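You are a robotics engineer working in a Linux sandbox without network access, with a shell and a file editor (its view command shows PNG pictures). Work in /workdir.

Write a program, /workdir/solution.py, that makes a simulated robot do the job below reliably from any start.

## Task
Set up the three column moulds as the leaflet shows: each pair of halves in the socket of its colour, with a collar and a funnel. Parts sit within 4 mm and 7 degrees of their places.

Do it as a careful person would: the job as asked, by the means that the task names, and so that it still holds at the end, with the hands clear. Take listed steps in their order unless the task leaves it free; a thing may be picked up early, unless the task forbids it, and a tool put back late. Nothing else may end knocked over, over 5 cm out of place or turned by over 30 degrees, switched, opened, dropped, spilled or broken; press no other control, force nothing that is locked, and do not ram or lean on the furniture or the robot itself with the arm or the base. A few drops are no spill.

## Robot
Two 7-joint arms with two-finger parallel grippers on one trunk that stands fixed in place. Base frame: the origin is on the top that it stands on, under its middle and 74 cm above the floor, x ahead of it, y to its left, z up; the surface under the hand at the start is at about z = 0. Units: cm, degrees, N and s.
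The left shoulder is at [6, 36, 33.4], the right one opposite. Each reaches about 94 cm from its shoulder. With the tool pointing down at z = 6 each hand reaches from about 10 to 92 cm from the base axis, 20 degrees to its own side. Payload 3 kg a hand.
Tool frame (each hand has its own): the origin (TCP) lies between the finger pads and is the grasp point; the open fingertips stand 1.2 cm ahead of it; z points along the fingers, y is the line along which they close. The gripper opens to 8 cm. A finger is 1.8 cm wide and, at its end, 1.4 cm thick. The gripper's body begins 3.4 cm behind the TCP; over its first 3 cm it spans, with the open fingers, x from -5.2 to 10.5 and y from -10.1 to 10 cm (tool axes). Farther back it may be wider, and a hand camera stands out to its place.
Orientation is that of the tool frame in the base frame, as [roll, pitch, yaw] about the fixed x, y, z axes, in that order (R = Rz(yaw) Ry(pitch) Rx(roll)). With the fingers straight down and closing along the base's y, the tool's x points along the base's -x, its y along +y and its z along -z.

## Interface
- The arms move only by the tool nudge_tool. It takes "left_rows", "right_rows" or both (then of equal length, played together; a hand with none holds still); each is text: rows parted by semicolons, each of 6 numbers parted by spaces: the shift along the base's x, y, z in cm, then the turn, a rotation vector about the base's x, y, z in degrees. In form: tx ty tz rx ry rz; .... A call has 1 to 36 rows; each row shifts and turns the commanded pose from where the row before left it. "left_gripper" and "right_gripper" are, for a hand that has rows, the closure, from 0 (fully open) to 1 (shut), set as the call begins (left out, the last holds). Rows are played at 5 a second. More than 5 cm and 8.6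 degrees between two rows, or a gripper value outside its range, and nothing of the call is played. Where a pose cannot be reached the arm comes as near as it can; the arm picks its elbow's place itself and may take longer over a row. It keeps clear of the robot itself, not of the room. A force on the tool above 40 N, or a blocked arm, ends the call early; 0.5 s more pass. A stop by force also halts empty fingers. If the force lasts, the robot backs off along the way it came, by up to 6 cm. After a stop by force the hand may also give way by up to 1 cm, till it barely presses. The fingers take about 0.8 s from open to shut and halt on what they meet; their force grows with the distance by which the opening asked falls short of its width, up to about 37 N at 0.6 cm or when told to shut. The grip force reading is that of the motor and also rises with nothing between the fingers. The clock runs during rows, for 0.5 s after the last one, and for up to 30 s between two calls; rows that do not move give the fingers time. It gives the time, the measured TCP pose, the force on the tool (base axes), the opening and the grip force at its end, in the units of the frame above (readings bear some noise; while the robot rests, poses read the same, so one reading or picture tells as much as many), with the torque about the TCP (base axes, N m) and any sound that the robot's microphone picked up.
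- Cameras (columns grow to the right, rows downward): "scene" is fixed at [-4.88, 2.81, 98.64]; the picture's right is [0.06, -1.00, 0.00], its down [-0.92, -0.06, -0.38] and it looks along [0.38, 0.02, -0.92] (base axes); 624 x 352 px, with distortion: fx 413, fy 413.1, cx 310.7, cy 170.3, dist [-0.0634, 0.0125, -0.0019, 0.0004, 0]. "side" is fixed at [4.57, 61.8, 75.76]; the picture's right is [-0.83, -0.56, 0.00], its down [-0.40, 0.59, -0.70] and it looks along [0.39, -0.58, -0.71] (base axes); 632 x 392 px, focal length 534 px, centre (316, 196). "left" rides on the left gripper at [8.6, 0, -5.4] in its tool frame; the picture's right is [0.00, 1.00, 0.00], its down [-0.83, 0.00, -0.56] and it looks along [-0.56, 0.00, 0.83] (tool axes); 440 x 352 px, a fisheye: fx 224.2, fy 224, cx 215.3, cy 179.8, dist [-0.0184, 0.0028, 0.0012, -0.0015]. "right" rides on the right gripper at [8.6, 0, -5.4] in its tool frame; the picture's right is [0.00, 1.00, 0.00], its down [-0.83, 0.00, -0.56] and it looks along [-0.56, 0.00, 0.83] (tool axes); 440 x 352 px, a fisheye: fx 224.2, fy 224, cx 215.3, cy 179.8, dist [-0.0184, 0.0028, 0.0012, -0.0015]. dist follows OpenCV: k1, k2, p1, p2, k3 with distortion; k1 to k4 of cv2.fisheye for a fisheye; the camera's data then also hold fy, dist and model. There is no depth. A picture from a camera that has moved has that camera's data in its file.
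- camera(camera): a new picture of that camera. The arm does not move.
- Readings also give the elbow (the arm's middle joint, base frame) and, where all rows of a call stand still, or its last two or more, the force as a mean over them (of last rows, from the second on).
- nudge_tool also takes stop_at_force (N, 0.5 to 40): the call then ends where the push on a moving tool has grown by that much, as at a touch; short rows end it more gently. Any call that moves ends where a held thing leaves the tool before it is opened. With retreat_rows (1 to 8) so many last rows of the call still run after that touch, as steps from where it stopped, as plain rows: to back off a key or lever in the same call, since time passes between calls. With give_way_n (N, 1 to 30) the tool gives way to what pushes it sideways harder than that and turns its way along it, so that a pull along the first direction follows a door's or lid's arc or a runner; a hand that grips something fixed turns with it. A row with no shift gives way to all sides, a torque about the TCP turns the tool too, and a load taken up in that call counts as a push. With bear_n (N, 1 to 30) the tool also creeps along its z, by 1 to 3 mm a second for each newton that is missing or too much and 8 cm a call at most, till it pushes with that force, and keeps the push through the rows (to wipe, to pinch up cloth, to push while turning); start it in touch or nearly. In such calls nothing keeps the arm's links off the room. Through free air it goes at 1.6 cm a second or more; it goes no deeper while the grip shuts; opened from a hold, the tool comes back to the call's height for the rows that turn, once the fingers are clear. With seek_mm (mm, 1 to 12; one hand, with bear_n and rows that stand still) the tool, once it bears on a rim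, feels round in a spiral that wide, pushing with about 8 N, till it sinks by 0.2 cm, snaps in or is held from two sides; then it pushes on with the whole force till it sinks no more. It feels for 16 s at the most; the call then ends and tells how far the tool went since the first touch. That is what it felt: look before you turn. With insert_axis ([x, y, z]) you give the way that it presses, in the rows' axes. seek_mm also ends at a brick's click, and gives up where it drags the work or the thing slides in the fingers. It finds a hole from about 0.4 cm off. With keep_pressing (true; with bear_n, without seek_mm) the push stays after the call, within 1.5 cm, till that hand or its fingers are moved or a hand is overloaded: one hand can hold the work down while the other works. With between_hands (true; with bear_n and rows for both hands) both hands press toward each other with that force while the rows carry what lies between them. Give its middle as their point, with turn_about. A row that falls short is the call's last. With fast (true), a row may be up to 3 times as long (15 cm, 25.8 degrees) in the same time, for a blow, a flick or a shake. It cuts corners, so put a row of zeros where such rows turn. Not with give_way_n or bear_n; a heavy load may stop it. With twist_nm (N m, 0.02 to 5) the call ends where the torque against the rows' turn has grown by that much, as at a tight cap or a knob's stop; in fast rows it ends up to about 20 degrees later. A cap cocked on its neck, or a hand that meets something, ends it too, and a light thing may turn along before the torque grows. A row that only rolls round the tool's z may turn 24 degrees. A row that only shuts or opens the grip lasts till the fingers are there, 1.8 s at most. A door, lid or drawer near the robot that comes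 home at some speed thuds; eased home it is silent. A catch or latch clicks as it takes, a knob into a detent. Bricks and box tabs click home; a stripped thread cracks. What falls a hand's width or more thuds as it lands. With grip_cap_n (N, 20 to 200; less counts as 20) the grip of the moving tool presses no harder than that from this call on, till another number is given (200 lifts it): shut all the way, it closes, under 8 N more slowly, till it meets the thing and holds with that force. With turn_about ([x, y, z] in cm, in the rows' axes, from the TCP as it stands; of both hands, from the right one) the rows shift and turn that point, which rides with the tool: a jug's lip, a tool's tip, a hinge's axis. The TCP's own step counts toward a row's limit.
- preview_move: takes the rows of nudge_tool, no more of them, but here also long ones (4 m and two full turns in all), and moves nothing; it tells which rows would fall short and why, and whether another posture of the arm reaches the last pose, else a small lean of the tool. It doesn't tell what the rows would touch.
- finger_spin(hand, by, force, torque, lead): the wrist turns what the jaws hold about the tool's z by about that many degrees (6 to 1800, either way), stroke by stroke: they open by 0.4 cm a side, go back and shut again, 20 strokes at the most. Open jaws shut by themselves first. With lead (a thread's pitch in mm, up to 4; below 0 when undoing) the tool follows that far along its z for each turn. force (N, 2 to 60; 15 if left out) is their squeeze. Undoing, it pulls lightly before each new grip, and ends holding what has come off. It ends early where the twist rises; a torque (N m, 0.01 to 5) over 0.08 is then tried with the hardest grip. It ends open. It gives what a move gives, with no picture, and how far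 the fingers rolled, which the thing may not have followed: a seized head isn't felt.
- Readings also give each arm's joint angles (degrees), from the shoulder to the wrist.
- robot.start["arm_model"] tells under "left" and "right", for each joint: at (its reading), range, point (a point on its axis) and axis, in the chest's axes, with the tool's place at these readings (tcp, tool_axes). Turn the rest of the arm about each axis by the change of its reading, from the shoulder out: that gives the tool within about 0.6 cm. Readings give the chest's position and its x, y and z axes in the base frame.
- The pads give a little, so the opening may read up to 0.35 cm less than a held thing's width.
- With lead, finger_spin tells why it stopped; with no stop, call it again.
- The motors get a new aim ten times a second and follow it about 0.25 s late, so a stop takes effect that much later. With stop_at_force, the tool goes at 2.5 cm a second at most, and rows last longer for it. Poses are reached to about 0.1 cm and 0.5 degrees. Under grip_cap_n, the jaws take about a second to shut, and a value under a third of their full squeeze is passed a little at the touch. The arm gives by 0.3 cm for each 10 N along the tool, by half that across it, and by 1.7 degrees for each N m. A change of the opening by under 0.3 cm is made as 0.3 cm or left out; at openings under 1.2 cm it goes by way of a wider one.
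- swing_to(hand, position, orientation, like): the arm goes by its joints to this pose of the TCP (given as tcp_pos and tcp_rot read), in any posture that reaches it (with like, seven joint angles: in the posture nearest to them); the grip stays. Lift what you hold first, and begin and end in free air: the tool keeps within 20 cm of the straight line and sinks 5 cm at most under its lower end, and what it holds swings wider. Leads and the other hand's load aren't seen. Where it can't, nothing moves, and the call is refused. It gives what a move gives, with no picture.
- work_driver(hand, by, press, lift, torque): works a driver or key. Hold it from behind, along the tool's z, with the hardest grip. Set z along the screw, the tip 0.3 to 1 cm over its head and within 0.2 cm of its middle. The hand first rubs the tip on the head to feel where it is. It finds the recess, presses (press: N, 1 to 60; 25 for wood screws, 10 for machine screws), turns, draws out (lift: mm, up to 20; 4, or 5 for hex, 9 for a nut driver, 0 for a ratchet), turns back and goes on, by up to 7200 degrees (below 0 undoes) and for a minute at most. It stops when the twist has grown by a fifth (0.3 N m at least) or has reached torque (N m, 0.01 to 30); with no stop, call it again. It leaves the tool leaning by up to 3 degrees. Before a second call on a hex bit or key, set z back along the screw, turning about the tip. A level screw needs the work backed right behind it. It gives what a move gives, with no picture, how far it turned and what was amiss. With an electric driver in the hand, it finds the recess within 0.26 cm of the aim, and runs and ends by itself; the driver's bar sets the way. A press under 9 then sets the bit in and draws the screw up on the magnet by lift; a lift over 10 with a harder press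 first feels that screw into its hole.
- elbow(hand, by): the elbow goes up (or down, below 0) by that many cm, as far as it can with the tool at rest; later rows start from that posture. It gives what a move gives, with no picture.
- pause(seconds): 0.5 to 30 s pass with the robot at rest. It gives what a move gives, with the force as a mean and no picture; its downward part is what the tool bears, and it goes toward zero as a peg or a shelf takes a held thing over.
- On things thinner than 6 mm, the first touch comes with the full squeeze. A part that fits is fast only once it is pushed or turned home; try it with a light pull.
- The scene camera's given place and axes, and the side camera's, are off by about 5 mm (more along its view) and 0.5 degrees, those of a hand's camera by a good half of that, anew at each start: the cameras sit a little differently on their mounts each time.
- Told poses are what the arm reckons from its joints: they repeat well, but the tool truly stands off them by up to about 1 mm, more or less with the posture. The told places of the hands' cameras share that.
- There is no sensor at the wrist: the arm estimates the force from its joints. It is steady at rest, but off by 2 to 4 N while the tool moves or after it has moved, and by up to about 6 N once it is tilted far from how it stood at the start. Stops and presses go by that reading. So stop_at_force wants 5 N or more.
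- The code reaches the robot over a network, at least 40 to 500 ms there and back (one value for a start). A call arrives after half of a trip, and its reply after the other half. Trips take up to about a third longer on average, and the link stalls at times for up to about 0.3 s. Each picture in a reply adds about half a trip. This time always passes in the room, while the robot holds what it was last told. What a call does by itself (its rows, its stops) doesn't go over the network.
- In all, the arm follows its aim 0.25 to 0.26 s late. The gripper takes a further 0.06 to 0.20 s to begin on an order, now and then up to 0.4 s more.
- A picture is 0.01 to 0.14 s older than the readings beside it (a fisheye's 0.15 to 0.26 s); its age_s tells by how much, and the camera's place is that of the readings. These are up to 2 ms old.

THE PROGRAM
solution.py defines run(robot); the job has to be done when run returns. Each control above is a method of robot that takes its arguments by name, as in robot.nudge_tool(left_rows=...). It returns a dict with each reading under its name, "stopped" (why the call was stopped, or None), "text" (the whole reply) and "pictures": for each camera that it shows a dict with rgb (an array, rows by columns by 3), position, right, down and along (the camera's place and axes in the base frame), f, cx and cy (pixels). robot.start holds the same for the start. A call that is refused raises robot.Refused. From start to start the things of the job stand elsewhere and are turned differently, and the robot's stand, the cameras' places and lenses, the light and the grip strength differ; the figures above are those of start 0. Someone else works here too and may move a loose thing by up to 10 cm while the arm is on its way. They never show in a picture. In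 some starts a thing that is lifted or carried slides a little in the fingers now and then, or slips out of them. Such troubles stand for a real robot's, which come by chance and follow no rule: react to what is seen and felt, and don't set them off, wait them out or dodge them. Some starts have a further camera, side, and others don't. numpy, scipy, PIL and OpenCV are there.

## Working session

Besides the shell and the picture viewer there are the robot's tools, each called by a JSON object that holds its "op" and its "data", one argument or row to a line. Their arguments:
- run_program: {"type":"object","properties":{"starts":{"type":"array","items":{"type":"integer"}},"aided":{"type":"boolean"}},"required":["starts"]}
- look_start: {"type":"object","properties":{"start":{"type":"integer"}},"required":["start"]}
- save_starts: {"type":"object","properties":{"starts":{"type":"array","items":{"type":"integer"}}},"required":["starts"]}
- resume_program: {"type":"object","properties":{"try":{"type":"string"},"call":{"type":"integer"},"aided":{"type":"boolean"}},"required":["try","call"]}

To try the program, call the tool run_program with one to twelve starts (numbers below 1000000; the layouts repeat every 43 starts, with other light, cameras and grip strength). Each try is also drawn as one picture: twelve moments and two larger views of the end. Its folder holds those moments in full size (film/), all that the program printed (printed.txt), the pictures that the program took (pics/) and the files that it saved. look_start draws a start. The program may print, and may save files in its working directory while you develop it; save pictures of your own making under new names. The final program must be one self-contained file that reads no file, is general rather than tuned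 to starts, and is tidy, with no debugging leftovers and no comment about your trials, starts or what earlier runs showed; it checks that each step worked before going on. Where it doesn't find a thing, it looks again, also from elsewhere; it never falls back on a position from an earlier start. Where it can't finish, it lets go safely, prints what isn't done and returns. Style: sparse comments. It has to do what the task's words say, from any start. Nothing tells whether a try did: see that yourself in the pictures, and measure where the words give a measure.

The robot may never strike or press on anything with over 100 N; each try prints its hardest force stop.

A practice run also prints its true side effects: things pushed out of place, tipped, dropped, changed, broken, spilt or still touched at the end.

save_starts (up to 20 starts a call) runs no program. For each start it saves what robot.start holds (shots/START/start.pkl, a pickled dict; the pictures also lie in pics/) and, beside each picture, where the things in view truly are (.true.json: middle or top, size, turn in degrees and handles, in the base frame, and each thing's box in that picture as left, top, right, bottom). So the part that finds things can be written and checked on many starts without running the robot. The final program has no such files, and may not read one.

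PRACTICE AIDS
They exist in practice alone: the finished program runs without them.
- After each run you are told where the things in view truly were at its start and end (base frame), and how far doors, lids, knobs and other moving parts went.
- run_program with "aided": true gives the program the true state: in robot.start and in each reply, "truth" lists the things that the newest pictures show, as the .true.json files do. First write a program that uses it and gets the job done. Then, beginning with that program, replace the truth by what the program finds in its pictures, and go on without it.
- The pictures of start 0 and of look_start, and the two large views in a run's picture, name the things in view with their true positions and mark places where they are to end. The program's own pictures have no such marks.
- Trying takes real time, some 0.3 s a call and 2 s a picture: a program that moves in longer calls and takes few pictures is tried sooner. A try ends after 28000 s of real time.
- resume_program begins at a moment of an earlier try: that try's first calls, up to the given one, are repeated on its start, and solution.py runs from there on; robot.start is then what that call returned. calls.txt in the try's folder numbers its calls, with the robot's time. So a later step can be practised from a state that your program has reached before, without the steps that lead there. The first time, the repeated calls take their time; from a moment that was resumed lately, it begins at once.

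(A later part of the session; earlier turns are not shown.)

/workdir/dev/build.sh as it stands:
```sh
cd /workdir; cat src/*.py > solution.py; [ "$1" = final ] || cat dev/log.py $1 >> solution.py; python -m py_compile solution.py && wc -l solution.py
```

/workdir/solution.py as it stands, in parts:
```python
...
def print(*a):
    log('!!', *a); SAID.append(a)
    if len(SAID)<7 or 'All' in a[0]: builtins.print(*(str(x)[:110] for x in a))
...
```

```bash
cd /workdir; cat src/k_plan.py
```

```text
# ---------------------------------------------------------------- planning

# seat: the column that the part goes to, or None where it is only set aside.
Goal = namedtuple("Goal", "cost T seat")
Pick = namedtuple("Pick", "hand part grasp")
# The ways in which a part can be set on the table, with their costs. A funnel tips from the last one onto its side.
RESTS = {"half": [(0, pose((0, 0, 5.5))), (22, pose((0, 0, 0.9), (90, 0, 0))), (22, pose((0, 0, 0.9), (-90, 0, 0)))],
         "collar": [(0, pose((0, 0, 0.8))), (0, pose((0, 0, 0.8), (180, 0, 0)))],
         "funnel": [(0, pose((0, 0, 2.25)))]
                   + [(cost, pose((0, 0, z), (lean, 0, 0)) @ spin("z", a))
                      for cost, z, lean in ((8, 1.85, 64), (14, 2.4, 88), (22, 3.05, 112)) for a in range(0, 360, 30)]}


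def tilt_cost(down):
    """For a tool whose z axis points down by this much."""
    lean = np.degrees(np.arccos(np.clip(down, -1, 1)))
    return np.where(lean < 56, (lean / 20) ** 2, np.inf)


def heading_of(part):
    axis = part.T[:, 2] if part.kind == "funnel" else min(part.T.T[:2], key=lambda axis: abs(axis[2]))
    return np.degrees(np.arctan2(axis[1], axis[0])) if abs(axis[2]) < 0.98 else 0


def squared(tool):
    """A tool's pose on a flat-sided part, once the pads have turned the part square to them."""
    closing = tool[:3, 1]
    axis = max(np.vstack([np.eye(3), -np.eye(3)]), key=lambda axis: axis @ closing)
    return displaced(tool, (0, 0, 0), unit(np.cross(closing, axis)) * np.degrees(np.arccos(min(axis @ closing, 1))))


def free_pinches(part):
    """Grasps, fit only for setting it aside, where the pads meet the part squarely as it lies."""
    shape = MESHES[part.kind, part.colour]
    points = apply(part.T, np.vstack([shape.skin, shape.edges.points]))
    closings = heading_of(part) + np.arange(0, 180, 15)
    for closing, lean, roll in itertools.product(closings, (0, 20, -20, 35, -35, 50, -50), (0, 20, -20)):
        tools = spin("z", closing - 90) @ spin("x", roll) @ pinch((0, 0, 0), 90, lean)
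        across, held = spin("z", closing + 90)[:3, 0], np.linalg.solve(part.T, tools[0])
        skew = np.degrees(np.arcsin(abs(held[2, 1]))) if part.kind == "funnel" else apart(held, squared(held))[1]
        cost = 10 + abs(lean) / 12 + abs(roll) / 4 + skew / 2
        lowest = max(points[:, 2].min(), 0) + tip_depth(lean) + 0.25
        places = [part.T[:3, 3] * (1, 1, 0) + across * a + (0, 0, z)
                  for a in np.arange(-2, 2.1, 0.5) for z in np.arange(lowest, points[:, 2].max() + 1, 0.6)[-5:]]
        x, y, z = np.moveaxis((points - np.array(places).reshape(-1, 1, 3)) @ tools[0, :3, :3], -1, 0)
        pad, finger = (abs(x) < 0.65) & (abs(z - 0.2) < 0.75), (abs(x) < 0.95) & (z < 1.25)
        (high, low), (most, least) = ((np.where(on, y, -9).max(1), np.where(on, y, 9).min(1)) for on in (pad, finger))
        for i in np.flatnonzero((most - high < 0.1) & (low - least < 0.1) & (abs(high - low - 3.5) < 2)):
            width, middle = most[i] - least[i], places[i] + tools[0, :3, 1] * (most[i] + least[i]) / 2
            for tool in displaced(tools, middle):
                yield Grasp(cost, np.linalg.solve(part.T, tool), width, width + 0.9, False)


def shoves(part):
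    for heading, closing, lean in itertools.product(range(0, 360, 15), range(0, 180, 15), (0, 25, -25)):
        along = spin("z", heading_of(part) + heading)[:3, 0]
        cost = np.abs(np.sin(np.radians([2 * heading, 2 * closing]))) @ (5, 2) + abs(lean) / 12
        tools = pinch((*part.T[:2, 3], tip_depth(lean) + 0.3), heading_of(part) + closing, lean)
        while box_gap(placed(tools[0], finger_boxes(0)), part.solids()) < 0.4:
            tools = displaced(tools, -0.3 * along)
        for tool, distance in itertools.product(np.linalg.solve(part.T, tools), (3, 6, 9, 13)):
            yield Grasp(cost + distance / 3, tool, 0, 0, False, distance * along)


def clear_of(part, T, tool):
    """The tool pose, drawn back square to its closing line till the fingertips are a little above a part at T."""
    height = max(mesh_heights(part, T)[1] - height_range(placed(tool, finger_boxes(5)[::3]))[0] + 1, 0.5)
    back = (0, 0, 1) - tool[:3, 1] * tool[2, 1]
    return displaced(tool, back * height / back[2])


def clearance_cost(part, T, grasp, solids):
    """How tight it is for the hand to come down to a part at T, and to shut and open there."""
    tool = T @ grasp.tool
    if point_gap(apply(T, MESHES[part.kind, part.colour].edges.points), placed(tool, HAND_BODY)).min() < 0.4:
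        return np.inf
    clear = clear_of(part, T, tool)
    way = [tool, *line(tool, clear, 1), *(raised(clear, height) for height in (2, 5, 9))]
    fingers, gaps = finger_boxes(grasp.opening) + finger_boxes(grasp.width - 0.3)[::3], []
    for boxes, least, obstacles in ((fingers, 0.08, solids + FINGER_ZONES), (HAND_BODY, 0.45, solids)):
        gaps.append(box_gap([b for at in way for b in placed(at, boxes)], obstacles) - least)
        if gaps[-1] < 0:
            return np.inf
    return 5 * max(0.4 - gaps[0], 0) + 3 * max(1.2 - gaps[1], 0)


def way_down(world, pick, T):
    """The tool poses by which the hand comes down from free air to a part at T."""
    tool = T @ pick.grasp.tool
    clear = clear_of(pick.part, T, tool)
    return np.array([raised(clear, max(world.hover(tool, pick.part, T) - clear[2, 3], 0.5)), clear, tool])


def cheapest(candidates):
    """Yields (cost, item) from the cheapest on. A candidate is (cost, item, further costs worked out on demand)."""
    queue = [(cost, index, item, more) for index, (cost, item, more) in enumerate(candidates) if np.isfinite(cost)]
    heapq.heapify(queue)
    while queue:
        cost, index, item, more = heapq.heappop(queue)
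        extra = next(more, None)
        if extra is None:
            yield cost, item
        elif np.isfinite(extra):
            heapq.heappush(queue, (cost + extra, index, item, more))


class Planner:
    """Chooses the hand, the part, the grasp and the goal of one carry. shunned: (hand, tool pose) of failed tries."""

    def __init__(self, world, body, shunned):
        self.world, self.body, self.shunned, self.known = world, body, shunned, {}
        self.joints = {hand: body.joints(hand) for hand in HANDS}
        self.spaces = {hand: world.work_space(hand) for hand in HANDS}

    def remembered(self, function, *arguments):
        key = (function.__name__,) + tuple(np.round(a, 2).tobytes() if isinstance(a, np.ndarray) else id(a)
                                           for a in arguments)
            self.known[key] = function(*arguments), arguments
        return self.known[key][0]

    def room(self, part, grasp, T):
        return clearance_cost(part, T, grasp, self.world.solids(part))

    def reach(self, hand, way):
        failures = sum(h == hand and apart(T, way[-1])[0] < 2 and np.abs(np.diag(T.T @ way[-1])[1:3]).min() > 0.93
                       for h, T in self.shunned)
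        return self.spaces[hand].entry(way, self.joints[hand])[0] + 5 * failures - 1.5

    def costs_at(self, pick, T):
        hand, part, grasp = pick
        yield self.remembered(self.room, part, grasp, T)
        yield self.remembered(self.reach, hand, way_down(self.world, pick, T))

    def costs_to(self, pick, goal):
        yield from self.costs_at(pick, goal.T)
        if not goal.seat:
            later = self.remembered(self.at_turn, pick.part, 0)
            yield later.remembered(later.onward, pick.part, goal.T)

    def at_turn(self, part, which):
        """A planner for the time of the first (0) or last (-1) step that may use the part."""
        steps = self.world.steps_for(part)
        return Planner(self.world.foreseen(steps[which]), self.body, self.shunned) if steps else self

    def hemmed_in(self, part, T):
        """Whether there is hardly a plain way to take the part from T."""
        picks = (Pick(hand, part, grasp) for grasp in GRASPS[part.kind] for hand in HANDS
                 if np.isfinite(tilt_cost(-T[2] @ grasp.tool[:, 2])))
        usable = (pick for pick in picks if all(np.isfinite(cost) for cost in self.costs_at(pick, T)))
        return len(list(itertools.islice(usable, 6))) < 6

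    def final_picks(self, part):
        """(cost, pick) for the grasps that are fit to seat the part; those known to reach its seat cost least."""
        def costs(pick):
            yield (self.goal_for(pick, goals) or [np.inf])[0]

        goals = [goal for step in self.world.steps_for(part)[:1] for goal in self.seat_goals(*step)]
        picks = [Pick(hand, part, grasp) for hand in HANDS for grasp in GRASPS[part.kind] if grasp.fits]
        best = list(itertools.islice(cheapest((pick.grasp.cost, pick, costs(pick)) for pick in picks), 24))
        return ([(min(cost - best[0][0], 12), pick) for cost, pick in best]
                + [(36 + tilt_cost(abs(pick.grasp.tool[2, 2])) / 2, pick) for pick in picks])

    def onward(self, part, T):
        """How awkward it is to take the part up again from T, to seat it or at least to set it upright."""
        picks = [(cost + tilt_cost(-T[2] @ pick.grasp.tool[:, 2]), pick, self.costs_at(pick, T))
                 for cost, pick in self.remembered(self.final_picks, part)]
        found = cheapest(sorted(picks, key=lambda entry: entry[0])[:40])
        return np.clip(next(found, [np.inf])[0] / 2 - 3, 0, 35)

    def goal_for(self, pick, goals):
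        """(cost, goal) of the best of the goals for this grasp, or None."""
        goals = [goal for goal in goals if pick.grasp.fits or not goal.seat]
        poses = np.array([goal.T for goal in goals]).reshape(-1, 4, 4)
        costs = tilt_cost(-poses[:, 2] @ pick.grasp.tool[:, 2]) + apart(pick.part.T, poses)[1] / 180 if goals else ()
        found = cheapest((goal.cost + cost, goal, self.costs_to(pick, goal)) for goal, cost in zip(goals, costs))
        return next(found, None)

    def pick_for(self, parts, goals):
        """(cost, pick) of the best way to take one of the parts so that it can go to one of the goals, or None."""
        if not goals:
            return None
        ups, costs = np.array([goal.T[2] for goal in goals]), np.array([goal.cost for goal in goals])
        picks, plans = [], []
        for part in parts:
            grasps = GRASPS[part.kind]
            for grasp in [g for g in grasps if g.fits] if goals[0].seat else grasps + list(free_pinches(part)):
                ahead = (costs + tilt_cost(-ups @ grasp.tool[:, 2])).min()
                cost = grasp.cost + tilt_cost(-part.T[2] @ grasp.tool[:, 2]) + ahead
                for pick in (Pick(hand, part, grasp) for hand in HANDS):
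                    parked = travel(self.joints[pick.hand], PARK) < 10
                    picks.append((cost + 1.5 * parked, (pick, ahead), self.costs_at(pick, part.T)))
        for cost, (pick, ahead) in itertools.islice(cheapest(picks), 400 if goals[0].seat else 80):
            if len(plans) > 11 or any(total < cost + 0.5 for total, _ in plans):
                break
            best = self.goal_for(pick, goals)
            plans += [(cost - ahead + best[0], pick)] if best else []
        return min(plans, key=lambda plan: plan[0], default=None)

    def pick_to_move(self, part):
        return self.pick_for([part], self.rest_goals(part, part.T))

    def pick_to_shove(self, part):
        """(cost, pick) of the best way to push a part along the table to where it can be taken, or None."""
        def costs(pick):
            way = line(part.T, displaced(part.T, pick.grasp.shove), 1.5)
            outward = abs(way[-1][1, 3]) > max(WORK_WIDTH, abs(part.T[1, 3]) + 0.5)
            blocked = box_gap([b for T in way for b in placed(T, SOLIDS[part.kind])], others) < -0.1
            yield np.inf if outward or blocked else 0
            for T in (part.T, *way[::-2]):
                yield from (cost / 2 for cost in self.costs_at(pick, T))
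            yield 30 * self.remembered(self.hemmed_in, part, way[-1])

        others = solids_of(thing for thing in self.world.things if thing is not part) + FEET + [self.world.wall()]
        grasps = shoves(part) if mesh_heights(part, part.T)[0] < 0.4 else ()
        picks = [Pick(hand, part, grasp) for grasp in grasps for hand in HANDS]
        return next(cheapest((pick.grasp.cost, pick, costs(pick)) for pick in picks), None)

    def seat_goals(self, kind, colour):
        taken, stand = [part.T for part in self.world.seated(kind, colour)], self.world.one("stand")
        return [Goal(0, T, colour) for T in (seats(kind, colour, stand) if stand else ())
                if all(apart(T, other)[0] > 0.9 for other in taken)]

    def rest_goals(self, part, T):
        """Places on the table for the part, in its own ways of resting or else turned as it lay at T."""
        others, goals = solids_of(t for t in self.world.things if t is not part), []
        as_it_lay = displaced(T, (*-T[:2, 3], -mesh_heights(part, T)[0]))
        upside_down = part.kind != "collar" and T[2, 2] < -0.9
        rests = RESTS[part.kind] + [(70 if upside_down else 26, as_it_lay)]
        for rank, spot in enumerate(self.world.free_spots(part.T[:3, 3])):
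            for turned in pose(spot, np.outer(np.arange(0, 360, 30), (0, 0, 1))):
                for cost, T in rests:
                    if point_gap(apply(turned @ T, CORNERS * EXTENT[part.kind]), others).min() > 2:
                        goals.append(Goal(cost + rank / 2, turned @ T, None))
        return goals
```

```bash
cd /workdir; cat src/l_job.py
```

```text
# ---------------------------------------------------------------- the job

MIDDLE, FAR_SIDE = (32, 0), {"left": (30, -28), "right": (30, 30)}
# How far a part travels from the rim of its seat till it is home.
DEPTH = {"half": 2.2, "collar": 1.8, "funnel": 1.25}
# How far a part may shift and turn in the fingers, in a grasp that is fit for seating it and in one that is not.
IN_HAND = {True: (0.5, 0.06, 0.5, 0.6, 8, 0.6), False: (0.5, 0.2, 0.5, 8, 8, 8)}
# Where a seat is felt for: across the fingers' closing line, where a part can slide and swing, and along it.
PROBE_OFFSETS = ((0, 0), (0, 0), (0.15, 0), (-0.15, 0), (0, 0.12), (0, -0.12), (0.32, 0), (-0.32, 0))
GRIP_FORCE = {"half": 200, "collar": 200, "funnel": 22}
ROUNDS_PER_STEP, ROUNDS_PER_SEARCH = 50, 8


def other_hand(hand):
    return HANDS[hand == "left"]


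class Job:
    def __init__(self, robot):
        self.body, self.world, self.eyes = Body(robot), World(), {}
        self.hand, self.retreat = "left", None
        self.load = self.taken = self.origin = None
        self.shunned, self.doubted, self.mishaps, self.early_moves = [], [], 0, 0

    # ---- getting about

    def swing(self, hand, q):
        self.hand, self.retreat = hand, None
        for arm, goal in ((other_hand(hand), PARK), (hand, q)):
            if travel(self.body.joints(arm), goal) > (0.5 if arm == hand else 10):
                space = Space(arm, self.body.joints(other_hand(arm)), self.world.tall(), self.world.top())
                carried = self.load and self.load.hand == arm
                self.body.swing(arm, goal, space, self.load_corners() if carried else ())

    def load_corners(self):
        return apply(np.linalg.inv(self.load.grasp.tool), CORNERS * EXTENT[self.load.part.kind])

    def go_over(self, pick, T):
        """Brings the hand above the pose from which it takes or sets down a part at T."""
        way = way_down(self.world, pick, T)
        q = self.world.work_space(pick.hand).entry(way, self.body.joints(pick.hand))[1]
        self.shunned.append((pick.hand, way[-1]))
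        if q is None:
            raise Setback(f"the {pick.part} is out of reach")
        self.swing(pick.hand, q)
        self.retreat = way[0]

    def rise(self):
        if self.retreat is not None:
            retreat, self.retreat = self.retreat, None
            tool = self.body.tool(self.hand)
            height = max(retreat[2, 3] - tool[2, 3], 0)
            self.body.move(self.hand, raised(tool, height))

    # ---- looking

    def look(self):
        picture, tool = self.body.picture(self.hand), self.body.tool(self.hand)
        eye = self.eyes.setdefault(self.hand, Eye(picture, tool))
        if self.load:
            self.load.part.T = tool @ np.linalg.inv(self.load.grasp.tool)
        return View(picture, eye, tool, self.body.opening(self.hand))

    def scan(self, hand, point, height, yaws=None):
        """Views of a place from several sides; after each mishap, from other sides."""
        space, todo, views = Space(hand, PARK, self.world.tall(), self.world.top()), [], []
        height = max(height, self.world.top() + 5 + 10 * bool(self.load))
        for yaw in yaws or np.array([60, 180, 300]) + 50 * self.mishaps:
            for turn in (0, 20, -20, 40, -40):
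                T = pose((*point, height), (0, 0, yaw + turn)) @ DOWN @ pose((3, 0, 0))
                cost, q = space.entry([T], self.body.joints(hand))
                if cost < 12 and space.gaps(q[None], ())[0, 1] > 2:
                    todo.append(T)
                    break
        while todo:
            choices = [space.entry([T], self.body.joints(hand))[1] for T in todo]
            nearest = int(np.argmin(travel(self.body.joints(hand), np.array(choices))))
            del todo[nearest]
            self.swing(hand, choices[nearest])
            if not self.load and self.body.opening(hand) < 7.5:
                self.body.grip(hand, 8)
            views.append(self.look())
            if self.load:
                self.check_grip()
                views[-1].cover(self.load.part)
        return views

    def first_look(self):
        """Finds the stand, calibrates each hand's camera on it, and then finds all else."""
        world, everything = self.world, []
        for hand in HANDS:
            tool = self.body.tool(hand)
            if hand not in self.eyes:
                self.body.play(hand, self.body.rows(hand, [raised(tool, max(42 - tool[2, 3], 0))], 2.5))
        world.things = []
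        for hand in HANDS:
            views = self.scan(hand, MIDDLE, 32)
            for point in (FAR_SIDE[hand], (20, 14), (20, -14), FAR_SIDE[other_hand(hand)]):
                views += self.scan(hand, point, 32)
                world.find_fixtures(views, ("stand", "leaflet"))
                if world.one("stand") and world.one("leaflet"):
                    break
            else:
                raise Unseen("the stand or the leaflet is not to be seen")
            stand = world.one("stand")
            yaw = np.degrees(np.arctan2(stand.T[1, 0], stand.T[0, 0]))
            close = self.scan(hand, stand.T[:2, 3], 17, (yaw + 90, yaw - 90))
            chosen = close + best_views(views, stand.T[:3, 3], 4)
            if calibrate(self.eyes[hand], stand, chosen, world.things, self.body.rng) < 0.6:
                raise Setback("the stand is not where it was seen")
            everything += views + close
        world.overview = everything
        world.update(everything)
        self.survey(None, everything)

    def stations(self, point):
        if point is not None:
            yield (np.clip(point[0], 20, 40), np.clip(point[1], -42, 42)), 30
        for place in (MIDDLE, *FAR_SIDE.values(), (20, 18), (20, -18), (38, 40), (38, -40)):
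            for hint in self.world.hints[:2]:
                yield hint, 20
            yield place, 32

    def survey(self, point, views=()):
        """Looks over the place, if one is given, and then elsewhere till every thing is accounted for."""
        views, visited = list(views), []
        for place, height in self.stations(point):
            if views and not self.world.missing():
                return
            if all(np.linalg.norm(np.r_[place, height] - done) > 4 for done in visited):
                visited.append(np.r_[place, height])
                fresh = self.scan(self.hand, place, height)
                if len(fresh) < 2 and not self.load:
                    fresh += self.scan(other_hand(self.hand), place, height)
                views += fresh
                if fresh:
                    self.world.update(views)

    def check_surroundings(self, view):
        gone = [thing for thing in self.world.displaced_things(view) if thing not in self.doubted]
        self.doubted += gone
        if gone:
            raise Setback(f"the {gone[0]} is not where it was")

    # ---- picking up

    def holds(self, pick):
        return abs(self.body.opening(pick.hand) - pick.grasp.width) < min(0.75, 0.6 * pick.grasp.width)

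    def check_grip(self):
        if not self.holds(self.load):
            raise Setback(f"the {self.load.part} has left the fingers")

    def pick_up(self, pick):
        hand, part, grasp = pick
        planned, views = part.T, []
        self.go_over(pick, planned)
        self.body.grip(hand, grasp.opening)
        for near in (False, True):
            if near:
                low = clear_of(part, part.T, part.T @ grasp.tool)
                self.body.move(hand, raised(low, self.retreat[2, 3] - low[2, 3]), low)
            views.append(self.look())
            self.check_surroundings(views[-1])
            if not self.world.follow(part, views) or presence(part, views[-1:], self.world.things) < 0.45:
                self.world.things.remove(part)
                raise Setback(f"the {part} is not where it was")
            tight = np.isinf(clearance_cost(part, part.T, grasp, self.world.solids(part)))
            if part.seat or tight or np.dot(apart(planned, part.T), (1, 0.1)) > 3:
                return self.rise()
        tool = part.T @ grasp.tool
        self.body.move(hand, clear_of(part, part.T, tool))
        self.body.feel(hand, tool, step=0.4, force=8)
        if not self.body.arrived(hand, tool, 0.35):
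            raise Setback(f"the fingers did not get round the {part}")
        if grasp.shove is not None:
            return self.shove(pick)
        self.body.grip(hand, 0, grip_cap_n=GRIP_FORCE[part.kind])
        if not self.holds(pick):
            self.body.grip(hand, grasp.opening)
            self.world.things.remove(part)
            raise Setback(f"the fingers did not shut on the {part}")
        self.shunned.pop()
        self.world.things.remove(part)
        self.load = self.taken = pick
        self.origin, self.world.held, self.mishaps = part.T, part, 0
        self.body.move(hand, raised(self.body.tool(hand), 2.5), step=1)
        self.rise()

    def shove(self, pick):
        hand, part, grasp = pick
        start = self.body.tool(hand)
        self.body.feel(hand, displaced(start, grasp.shove + 0.5 * unit(grasp.shove)), step=0.3)
        part.T = displaced(part.T, difference(start, self.body.tool(hand))[0] - 0.5 * unit(grasp.shove))
        tool = displaced(self.body.tool(hand), -0.5 * unit(grasp.shove))
        self.body.move(hand, tool, clear_of(part, part.T, tool), step=1)
        self.recover()

    # ---- putting down

    def look_at_load(self, close=False):
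        """A view, from which the held part's pose in the fingers is measured anew. Close views show less of it."""
        view = self.look()
        self.check_grip()
        (_, part, grasp), things = self.load, self.world.things
        part.score = agreement(part, [view], things)[0]
        holds = [grasp.tool] if grasp.fits or part.kind == "funnel" else [grasp.tool, squared(grasp.tool)]
        for swings, least in (((0, 9, -9), 0.3), ((0, 20, -20, 35, -35, 50, -50, 70, -70), 0.45)):
            slides = [raised(view.tool, -down) @ spin("y", swung) @ np.linalg.inv(hold)
                      for hold in holds for down in (0, 0.4, 0.8, 1.3, 2, -0.4) for swung in swings]
            trial = copy.copy(part)
            best_fit(trial, slides, [view], things, (8, 6, 4, 3, 2, 1.5), IN_HAND[grasp.fits], view.tool[:3, :3])
            if trial.score > max(least, part.score + (0.06 if close else -0.05)):
                part.T, part.score = trial.T, trial.score
            if part.score > 0.45:
                break
        if part.score < 0.3 and not close:
            raise Setback(f"the {part} cannot be made out in the fingers")
        self.load = self.load._replace(grasp=grasp._replace(tool=np.linalg.solve(part.T, view.tool)))
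        view.cover(part)
        return view

    def aim(self, goal, views):
        """The poses in which the held part enters its seat and ends in it, by the latest views."""
        world, part, stand = self.world, self.load.part, self.world.one("stand")
        halves = world.seated("half", goal.seat)
        if not world.follow(stand, views) or not all(world.track(half, views) for half in halves):
            raise Setback(f"the {goal.seat} socket is not as it was")
        T = min(seats(part.kind, goal.seat, stand), key=lambda T: np.dot(apart(T, goal.T), (1, 0.1)))
        if part.kind != "half":
            necks = [apply(half.T, np.array([[0, -0.9, 4.6]]))[0] for half in halves]
            twist = np.mean([np.arcsin(np.cross(stand.T[:3, 0], h.T[:3, 0])[2] * np.sign(stand.T[:3, 0] @ h.T[:3, 0]))
                             for h in halves])
            T = displaced(T, (np.mean(necks, 0) - T[:3, 3]) * (1, 1, 0), (0, 0, np.degrees(twist)))
            return T, T
        entry = T @ pose((0, 0.08, 0))
        if not halves:
            return entry, entry
        x, y, _ = np.linalg.solve(T, halves[0].T)[:3, 3]
        return entry, T @ pose((np.clip(x, -0.15, 0.15), np.clip(y + 1.78, -0.2, 0.08), 0))

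    def seat_load(self, goal):
        hand, part, _ = self.load
        depth, closing = DEPTH[part.kind], self.body.tool(hand)[:3, 1]
        views = [self.look_at_load()]
        self.check_surroundings(views[0])
        entry, _ = self.aim(goal, views)
        beside = pose(entry[:3, 1] * 0.5 * bool(part.kind == "half" and self.world.seated("half", goal.seat)))
        low = beside @ raised(entry, depth + 2.5) @ self.load.grasp.tool
        self.body.move(hand, raised(low, max(self.body.tool(hand)[2, 3] - low[2, 3], 0)), step=1.5)
        self.body.feel(hand, low, step=0.5, force=10)
        for offset in pose(PROBE_OFFSETS @ np.array([np.cross(closing, (0, 0, 1)), closing])):
            for height in (depth + 0.6, None):
                views = views[:1] + [self.look_at_load(close=True)]
                entry, end = (offset @ T @ self.load.grasp.tool for T in self.aim(goal, views))
                if height:
                    self.body.feel(hand, raised(entry, height), step=0.4, force=8)
            self.body.feel(hand, raised(entry, depth + 0.4), raised(entry, 0.9), raised(end, 0.5), raised(end, -0.6))
            self.check_grip()
            if self.body.tool(hand)[2, 3] < end[2, 3] + 0.35:
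                return
            self.body.move(hand, raised(entry, depth + 1.2), step=0.6)
        self.mishaps += 2
        raise Setback(f"the {part} does not go into its place")

    def lower_load(self, goal):
        self.check_surroundings(self.look_at_load())
        tool = goal.T @ self.load.grasp.tool
        self.body.move(self.hand, raised(tool, self.body.tool(self.hand)[2, 3] - tool[2, 3]), raised(tool, 2))
        self.body.feel(self.hand, raised(tool, -0.8))
        self.check_grip()
        if self.body.tool(self.hand)[2, 3] > tool[2, 3] + 0.8:
            raise Setback(f"there is something under the {self.load.part}")

    def release(self):
        hand, part, grasp = self.load
        part.T = self.body.tool(hand) @ np.linalg.inv(grasp.tool)
        self.body.grip(hand, grasp.opening)
        self.world.things.append(part)
        self.load, self.world.held, self.mishaps = None, None, 0
        self.body.move(hand, clear_of(part, part.T, self.body.tool(hand)), step=1)

    def put_down(self, goal):
        part = self.load.part
        self.go_over(self.load, goal.T)
        (self.seat_load if goal.seat else self.lower_load)(goal)
        if goal.seat:
            self.shunned.pop()
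        self.release()
        part.seat = goal.seat
        views = [self.look()]
        self.rise()
        views.append(self.look())
        if goal.seat:
            self.world.follow(self.world.one("stand"), views)
        if not self.world.follow(part, views) or part.seat != goal.seat:
            raise Setback(f"the {part} did not stay where it was put")

    def set_down_by_feel(self):
        self.retreat = self.body.tool(self.hand)
        self.body.feel(self.hand, raised(self.retreat, -self.retreat[2, 3]), step=0.4)
        self.release()

    def put_back(self):
        self.load = self.taken
        self.go_over(self.load, self.origin)
        self.set_down_by_feel()
        self.recover()

    # ---- deciding

    def in_the_way(self, colour):
        column = box(2.5, 2.1, (SOCKET_FLOOR, 18), self.world.one("stand").T @ pose((SOCKET_X[colour], 0, 0)))
        return [part for part in self.world.loose() if box_gap(part.solids(), [column]) < -0.1]

    def choose_pick(self, kind, colour):
        world, planner = self.world, Planner(self.world, self.body, self.shunned)
        parts = [part for part in world.loose() if (kind, colour) in world.steps_for(part)]
        if not parts or not world.one("stand"):
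            raise Unseen(f"no {kind} is to be seen for the {colour} column")
        # What the finished columns would put out of reach is moved away while there is room.
        for part in world.loose():
            if part not in parts and self.early_moves < 8 and apart(part.T, world.one("stand").T)[0] < 28:
                if planner.at_turn(part, -1).hemmed_in(part, part.T) and (plan := planner.pick_to_move(part)):
                    self.early_moves += 1
                    return plan[1]
        blocking = self.in_the_way(colour)
        # After three failed tries in a row, the part is first moved to a handier place.
        if len(blocking) < 2 and all(part in parts for part in blocking) and self.mishaps % 4 < 3:
            # Of two halves the more awkward goes first, while an empty socket leaves the fingers more room.
            choices = [[part] for part in blocking or parts] if kind == "half" else [blocking or parts]
            plans = [plan for choice in choices if (plan := planner.pick_for(choice, planner.seat_goals(kind, colour)))]
            if plans:
                return max(plans, key=lambda plan: plan[0])[1]
        distance = {other: min(apart(other.T, part.T)[0] for part in blocking or parts) for other in world.loose()}
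        for part in sorted(distance, key=distance.get):
            if distance[part] < 14 and (plan := planner.pick_to_move(part)):
                return plan[1]
        for part in blocking or parts:
            if plan := planner.pick_to_shove(part):
                return plan[1]
        raise Setback(f"there is no way to take a {kind} for the {colour} column")

    def choose_goal(self, step):
        """The held part's seat if it can go there, or else a place on the table."""
        part, planner = self.load.part, Planner(self.world, self.body, self.shunned)
        best = None
        if self.mishaps < 3 and step in self.world.steps_for(part):
            if self.world.one("stand") and not self.in_the_way(step[1]):
                best = planner.goal_for(self.load, planner.seat_goals(*step))
        best = best or planner.goal_for(self.load, planner.rest_goals(part, self.origin))
        if not best:
            raise Setback(f"there is nowhere to put the {part}")
        return best[1]

    def recover(self):
        point = self.body.tool(self.hand)[:2, 3]
        if self.load and not self.holds(self.load):
            self.load.part.T = self.origin
            self.world.things.append(self.load.part)
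            self.load = self.world.held = None
        self.rise()
        if self.world.overview:
            self.survey(point)

    def inspect(self):
        stand = self.world.one("stand")
        self.world.update(self.scan(self.hand, stand.T[:2, 3], 24))

    def work(self):
        rounds, troubled, inspected = Counter(), False, False
        while self.world.undone() or not inspected:
            step = (self.world.undone() + [None])[0]
            rounds[step] += 1
            if rounds[step] > ROUNDS_PER_STEP:
                return
            try:
                if troubled:
                    self.recover()
                elif not self.world.overview:
                    self.first_look()
                elif self.load and self.mishaps > 5:
                    self.put_back()
                elif self.load:
                    self.look_at_load()
                    self.put_down(self.choose_goal(step))
                elif step:
                    self.pick_up(self.choose_pick(*step))
                else:
                    self.inspect()
                troubled, inspected = False, not (step or troubled)
            except Setback as setback:
                print(f"Setback: {setback}")
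                troubled, self.mishaps = True, self.mishaps + 1
                rounds[step] += ROUNDS_PER_SEARCH * isinstance(setback, Unseen)

    def let_go(self):
        """Sets down what is still held: on a free place if that works, else on what lies under it."""
        try:
            self.rise()
            if self.load and self.holds(self.load):
                self.put_down(self.choose_goal(None))
        except Setback as setback:
            print(f"Setback: {setback}")
            if self.load and self.holds(self.load):
                self.set_down_by_feel()

    def finish(self):
        try:
            self.let_go()
            self.rise()
            self.swing(self.hand, PARK)
        except Setback as setback:
            print(f"Setback: {setback}")
        for kind, colour in self.world.undone():
            print(f"Not done: the {colour} column's {'halves' if kind == 'half' else kind}")
        if not self.world.undone():
            print("All three moulds are set up.")


def run(robot):
    job = Job(robot)
    try:
        job.work()
    finally:
        job.finish()
```

```bash
cd /workdir; sh dev/build.sh final; python -m pyflakes solution.py 2>&1 | head; awk 'length>120{print FILENAME":"FNR": "length}' src/*.py; python - <<'E'
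import ast,re,collections
src=open('solution.py').read()
t=ast.parse(src)
names=collections.Counter(re.findall(r'[A-Za-z_]\w*',src))
defs=[]
for n in ast.walk(t):
    if isinstance(n,(ast.FunctionDef,ast.ClassDef)): defs.append(n.name)
    if isinstance(n,ast.Name) and isinstance(n.ctx,ast.Store): defs.append(n.id)
    if isinstance(n,ast.Attribute) and isinstance(n.ctx,ast.Store): defs.append(n.attr)
print([d for d in set(defs) if names[d]<2])
# unused locals / args
for f in ast.walk(t):
    if isinstance(f,ast.FunctionDef):
        st={n.id for n in ast.walk(f) if isinstance(n,ast.Name) and isinstance(n.ctx,ast.Store)}|{a.arg for a in f.args.args}
        ld={n.id for n in ast.walk(f) if isinstance(n,ast.Name) and isinstance(n.ctx,ast.Load)}
        u=st-ld-{'_','self'}
        if u: print(f.name,u)
E
grep -n '#' solution.py | grep -v -- '-----' | wc -l; grep -n 'open(\|import os\|pickle\|truth\|print(' solution.py
```

```text
1985 solution.py
python3.13: No module named pyflakes
src/b_arm.py:97: 121
src/g_view.py:76: 123
src/h_fit.py:21: 124
src/h_fit.py:40: 134
src/i_search.py:6: 123
src/i_search.py:57: 123
src/i_search.py:112: 127
src/i_search.py:119: 127
src/i_search.py:123: 126
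src/j_world.py:110: 122
src/j_world.py:147: 125
['__str__']
find_fixture {'score'}
likely_poses {'row'}
25
1952:                print(f"Setback: {setback}")
1963:            print(f"Setback: {setback}")
1973:            print(f"Setback: {setback}")
1975:            print(f"Not done: the {colour} column's {'halves' if kind == 'half' else kind}")
1977:            print("All three moulds are set up.")
```

```bash
cd /workdir; cat dev/log.py; cat dev/sum.sh; cat dev/ed.py; ls runs/031_start245
```

```text
# ================= DEV ONLY
import time, pickle, builtins, traceback
np.set_printoptions(suppress=True, precision=2, linewidth=200)
LOG = open('log.txt', 'w'); SHOTS = []; TRUTH = [None]; T0 = time.time()
NAMES={'column stand':'stand','shell holder':'rack','funnel holder':'tray','column mould leaflet':'leaflet','column collar':'collar','pouring funnel':'funnel'}
def log(*a): builtins.print(*a, file=LOG, flush=True)
SAID=[]
def print(*a):
    log('!!', *a); SAID.append(a)
    if len(SAID)<7 or 'All' in a[0]: builtins.print(*(str(x)[:110] for x in a))
def yaw_of(T): return np.degrees(np.arctan2(T[1,0],T[0,0]))
def err(p):
    c=[t for t in TRUTH[0] or [] if ('half' if 'half' in t['name'] else NAMES.get(t['name']))==p.kind and (not p.colour or p.colour in t['name'])]
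    if not c: return ''
    t=min(c,key=lambda t:np.linalg.norm(t['centre']-p.T[:3,3]));dy=(yaw_of(p.T)-t['yaw']+180)%360-180
    if p.kind in('collar','rack','tray'): dy=(dy+90)%180-90
    if p.kind=='funnel': dy=0
    d=p.T[:3,3]-t['centre']
    if p.kind not in EXTENT: d[2]=0
    return f"ERR {d} y{dy:.1f} true tilt {t['tilt']}"
def desc(p): return f"{p} {p.T[:3,3]} yaw {yaw_of(p.T):.1f} tilt {np.degrees(np.arccos(p.T[2,2].clip(-1,1))):.1f} s{p.score:.2f} {p.seat or ''}"
def wrap(cls, name, after):
    f = getattr(cls, name)
    def g(self, *a, **k):
        t=time.time(); r = f(self, *a, **k); after(self, r, time.time()-t, *a); return r
    setattr(cls, name, g)
def picture(self, hand):
    if time.time()-T0>2700: raise RuntimeError('dev time limit')
    self.state = self.robot.pause(seconds=0.5)
    r = self.robot.camera(camera=hand); TRUTH[0] = r.get('truth'); pic = dict(r['pictures'][hand])
    import sys
    tag = sys._getframe(2).f_code.co_name + '<' + sys._getframe(3).f_code.co_name
    SHOTS.append(dict(tag=tag, hand=hand, pic=pic, state={k:v for k,v in self.state.items() if k not in('pictures','truth','text')}, truth=r.get('truth')))
    log(f"  shot {len(SHOTS)-1} {tag} t{self.state['time_s']} {hand} {self.state[hand+'_tcp_pos']} gap {self.opening(hand)}")
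    return pic
Body.picture = picture
def st(b,h): return f"{b.state[h+'_tcp_pos']} F{b.state[h+'_ft_force']} gap {b.opening(h)} margin {joint_margin(b.joints(h)):.0f} {(b.state['stopped'] or '')[:60]}"
wrap(Body,'feel',lambda s,r,t,h,*T: log('  feel',st(s,h),'left',difference(s.tool(h),T[-1])[0]))
wrap(Body,'grip',lambda s,r,t,h,o: log('  grip',o,st(s,h),s.state[h+'_grasp_force']))
_move=Body.move
def move(s,h,*T,**k):
    try: _move(s,h,*T,**k)
    except Setback: log('  MOVE FAILED',st(s,h),difference(s.tool(h),T[-1]),s.joints(h),s.state['text'][:300]); raise
Body.move=move
_hop=Body.hop
def hop(s,h,q):
    _hop(s,h,q)
    if travel(s.joints(h),q)>15: log('  HOP OFF',s.joints(h),q)
Body.hop=hop
wrap(World,'follow',lambda s,r,t,p,v: log('    follow',len(v),'' if r else 'FAILED',desc(p),err(p)))
wrap(World,'track',lambda s,r,t,p,v: log('    track',len(v),'' if r else 'FAILED',desc(p),np.round(agreement(p,v,s.things),2),err(p)))
wrap(World,'update',lambda s,r,t,v: log(f'UPDATE {len(v)} views {t:.0f}s missing',dict(s.missing()),'hints',s.hints,''.join('\n      '+desc(p) for p in s.things)))
wrap(Job,'look_at_load',lambda s,r,t,*a: log('    held',desc(s.load.part),'grasp',s.load.grasp.tool[:3,3],err(s.load.part)))
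wrap(Job,'choose_pick',lambda s,r,t,*a: log('PICK',a,r.hand,desc(r.part),'w',r.grasp.width,'at',r.grasp.tool[:3,3],'lean',lean_of(r.grasp.tool).round(),lean_of(r.part.T@r.grasp.tool).round(),f'{t:.1f}s'))
wrap(Job,'choose_goal',lambda s,r,t,*a: log('GOAL',r.seat,r.T[:3,3],'tilt',lean_of(r.T).round(),'lean',lean_of(r.T@s.load.grasp.tool).round(),f'{t:.1f}s'))
wrap(Job,'aim',lambda s,r,t,g,v: log('    aim',[np.linalg.solve(s.world.one('stand').T,T)[:3,3] for T in r]))
STATES=[]
def snap(cls,name):
    f=getattr(cls,name)
    def g(s,*a):
        w=s.world; L=s.load
        STATES.append(dict(name=name,args=a,shot=len(SHOTS),things=[(t.kind,t.colour,t.T,t.seat,t.score) for t in w.things],state={k:v for k,v in s.body.state.items() if k not in('pictures','truth','text')},
            eyes={h:e.T for h,e in s.eyes.items()},hand=s.hand,shunned=list(s.shunned),origin=s.origin,jams=s.mishaps,load=L and (L.hand,(L.part.kind,L.part.colour,L.part.T),tuple(L.grasp))))
        log(f'state {len(STATES)-1}')
        return f(s,*a)
    setattr(cls,name,g)
for n in('choose_pick','choose_goal','recover'): snap(Job,n)
_run=run
def run(robot):
    swing_to=robot.swing_to
    try: _run(robot)
    except Exception: log(traceback.format_exc()); builtins.print('CRASH')
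    finally:
        log('END real',round(time.time()-T0)); pickle.dump(SHOTS,open('shots.pkl','wb')); pickle.dump(STATES,open('states.pkl','wb'))
# usage: sum.sh NNN
for d in /workdir/runs/$1_*; do echo "== $(basename $d) picks $(grep -c ^PICK $d/log.txt) $(grep ^END $d/log.txt)"; grep -E "^!!|Error|HOP OFF" $d/log.txt | cut -c1-130 | uniq -c | head -${2:-12}; done
def sub(p,*pairs):
    p='/workdir/'+p; s=open(p).read()
    for a,b in pairs:
        assert s.count(a)==1,(p,a,s.count(a)); s=s.replace(a,b)
    open(p,'w').write(s)
def between(p,a,b,new):
    p='/workdir/'+p; s=open(p).read(); i=s.index(a); j=s.index(b,i) if b else len(s)
    open(p,'w').write(s[:i]+new+s[j:])
calls.txt
film
film.png
log.txt
pics
printed.txt
shots.pkl
solution.py
states.pkl
```

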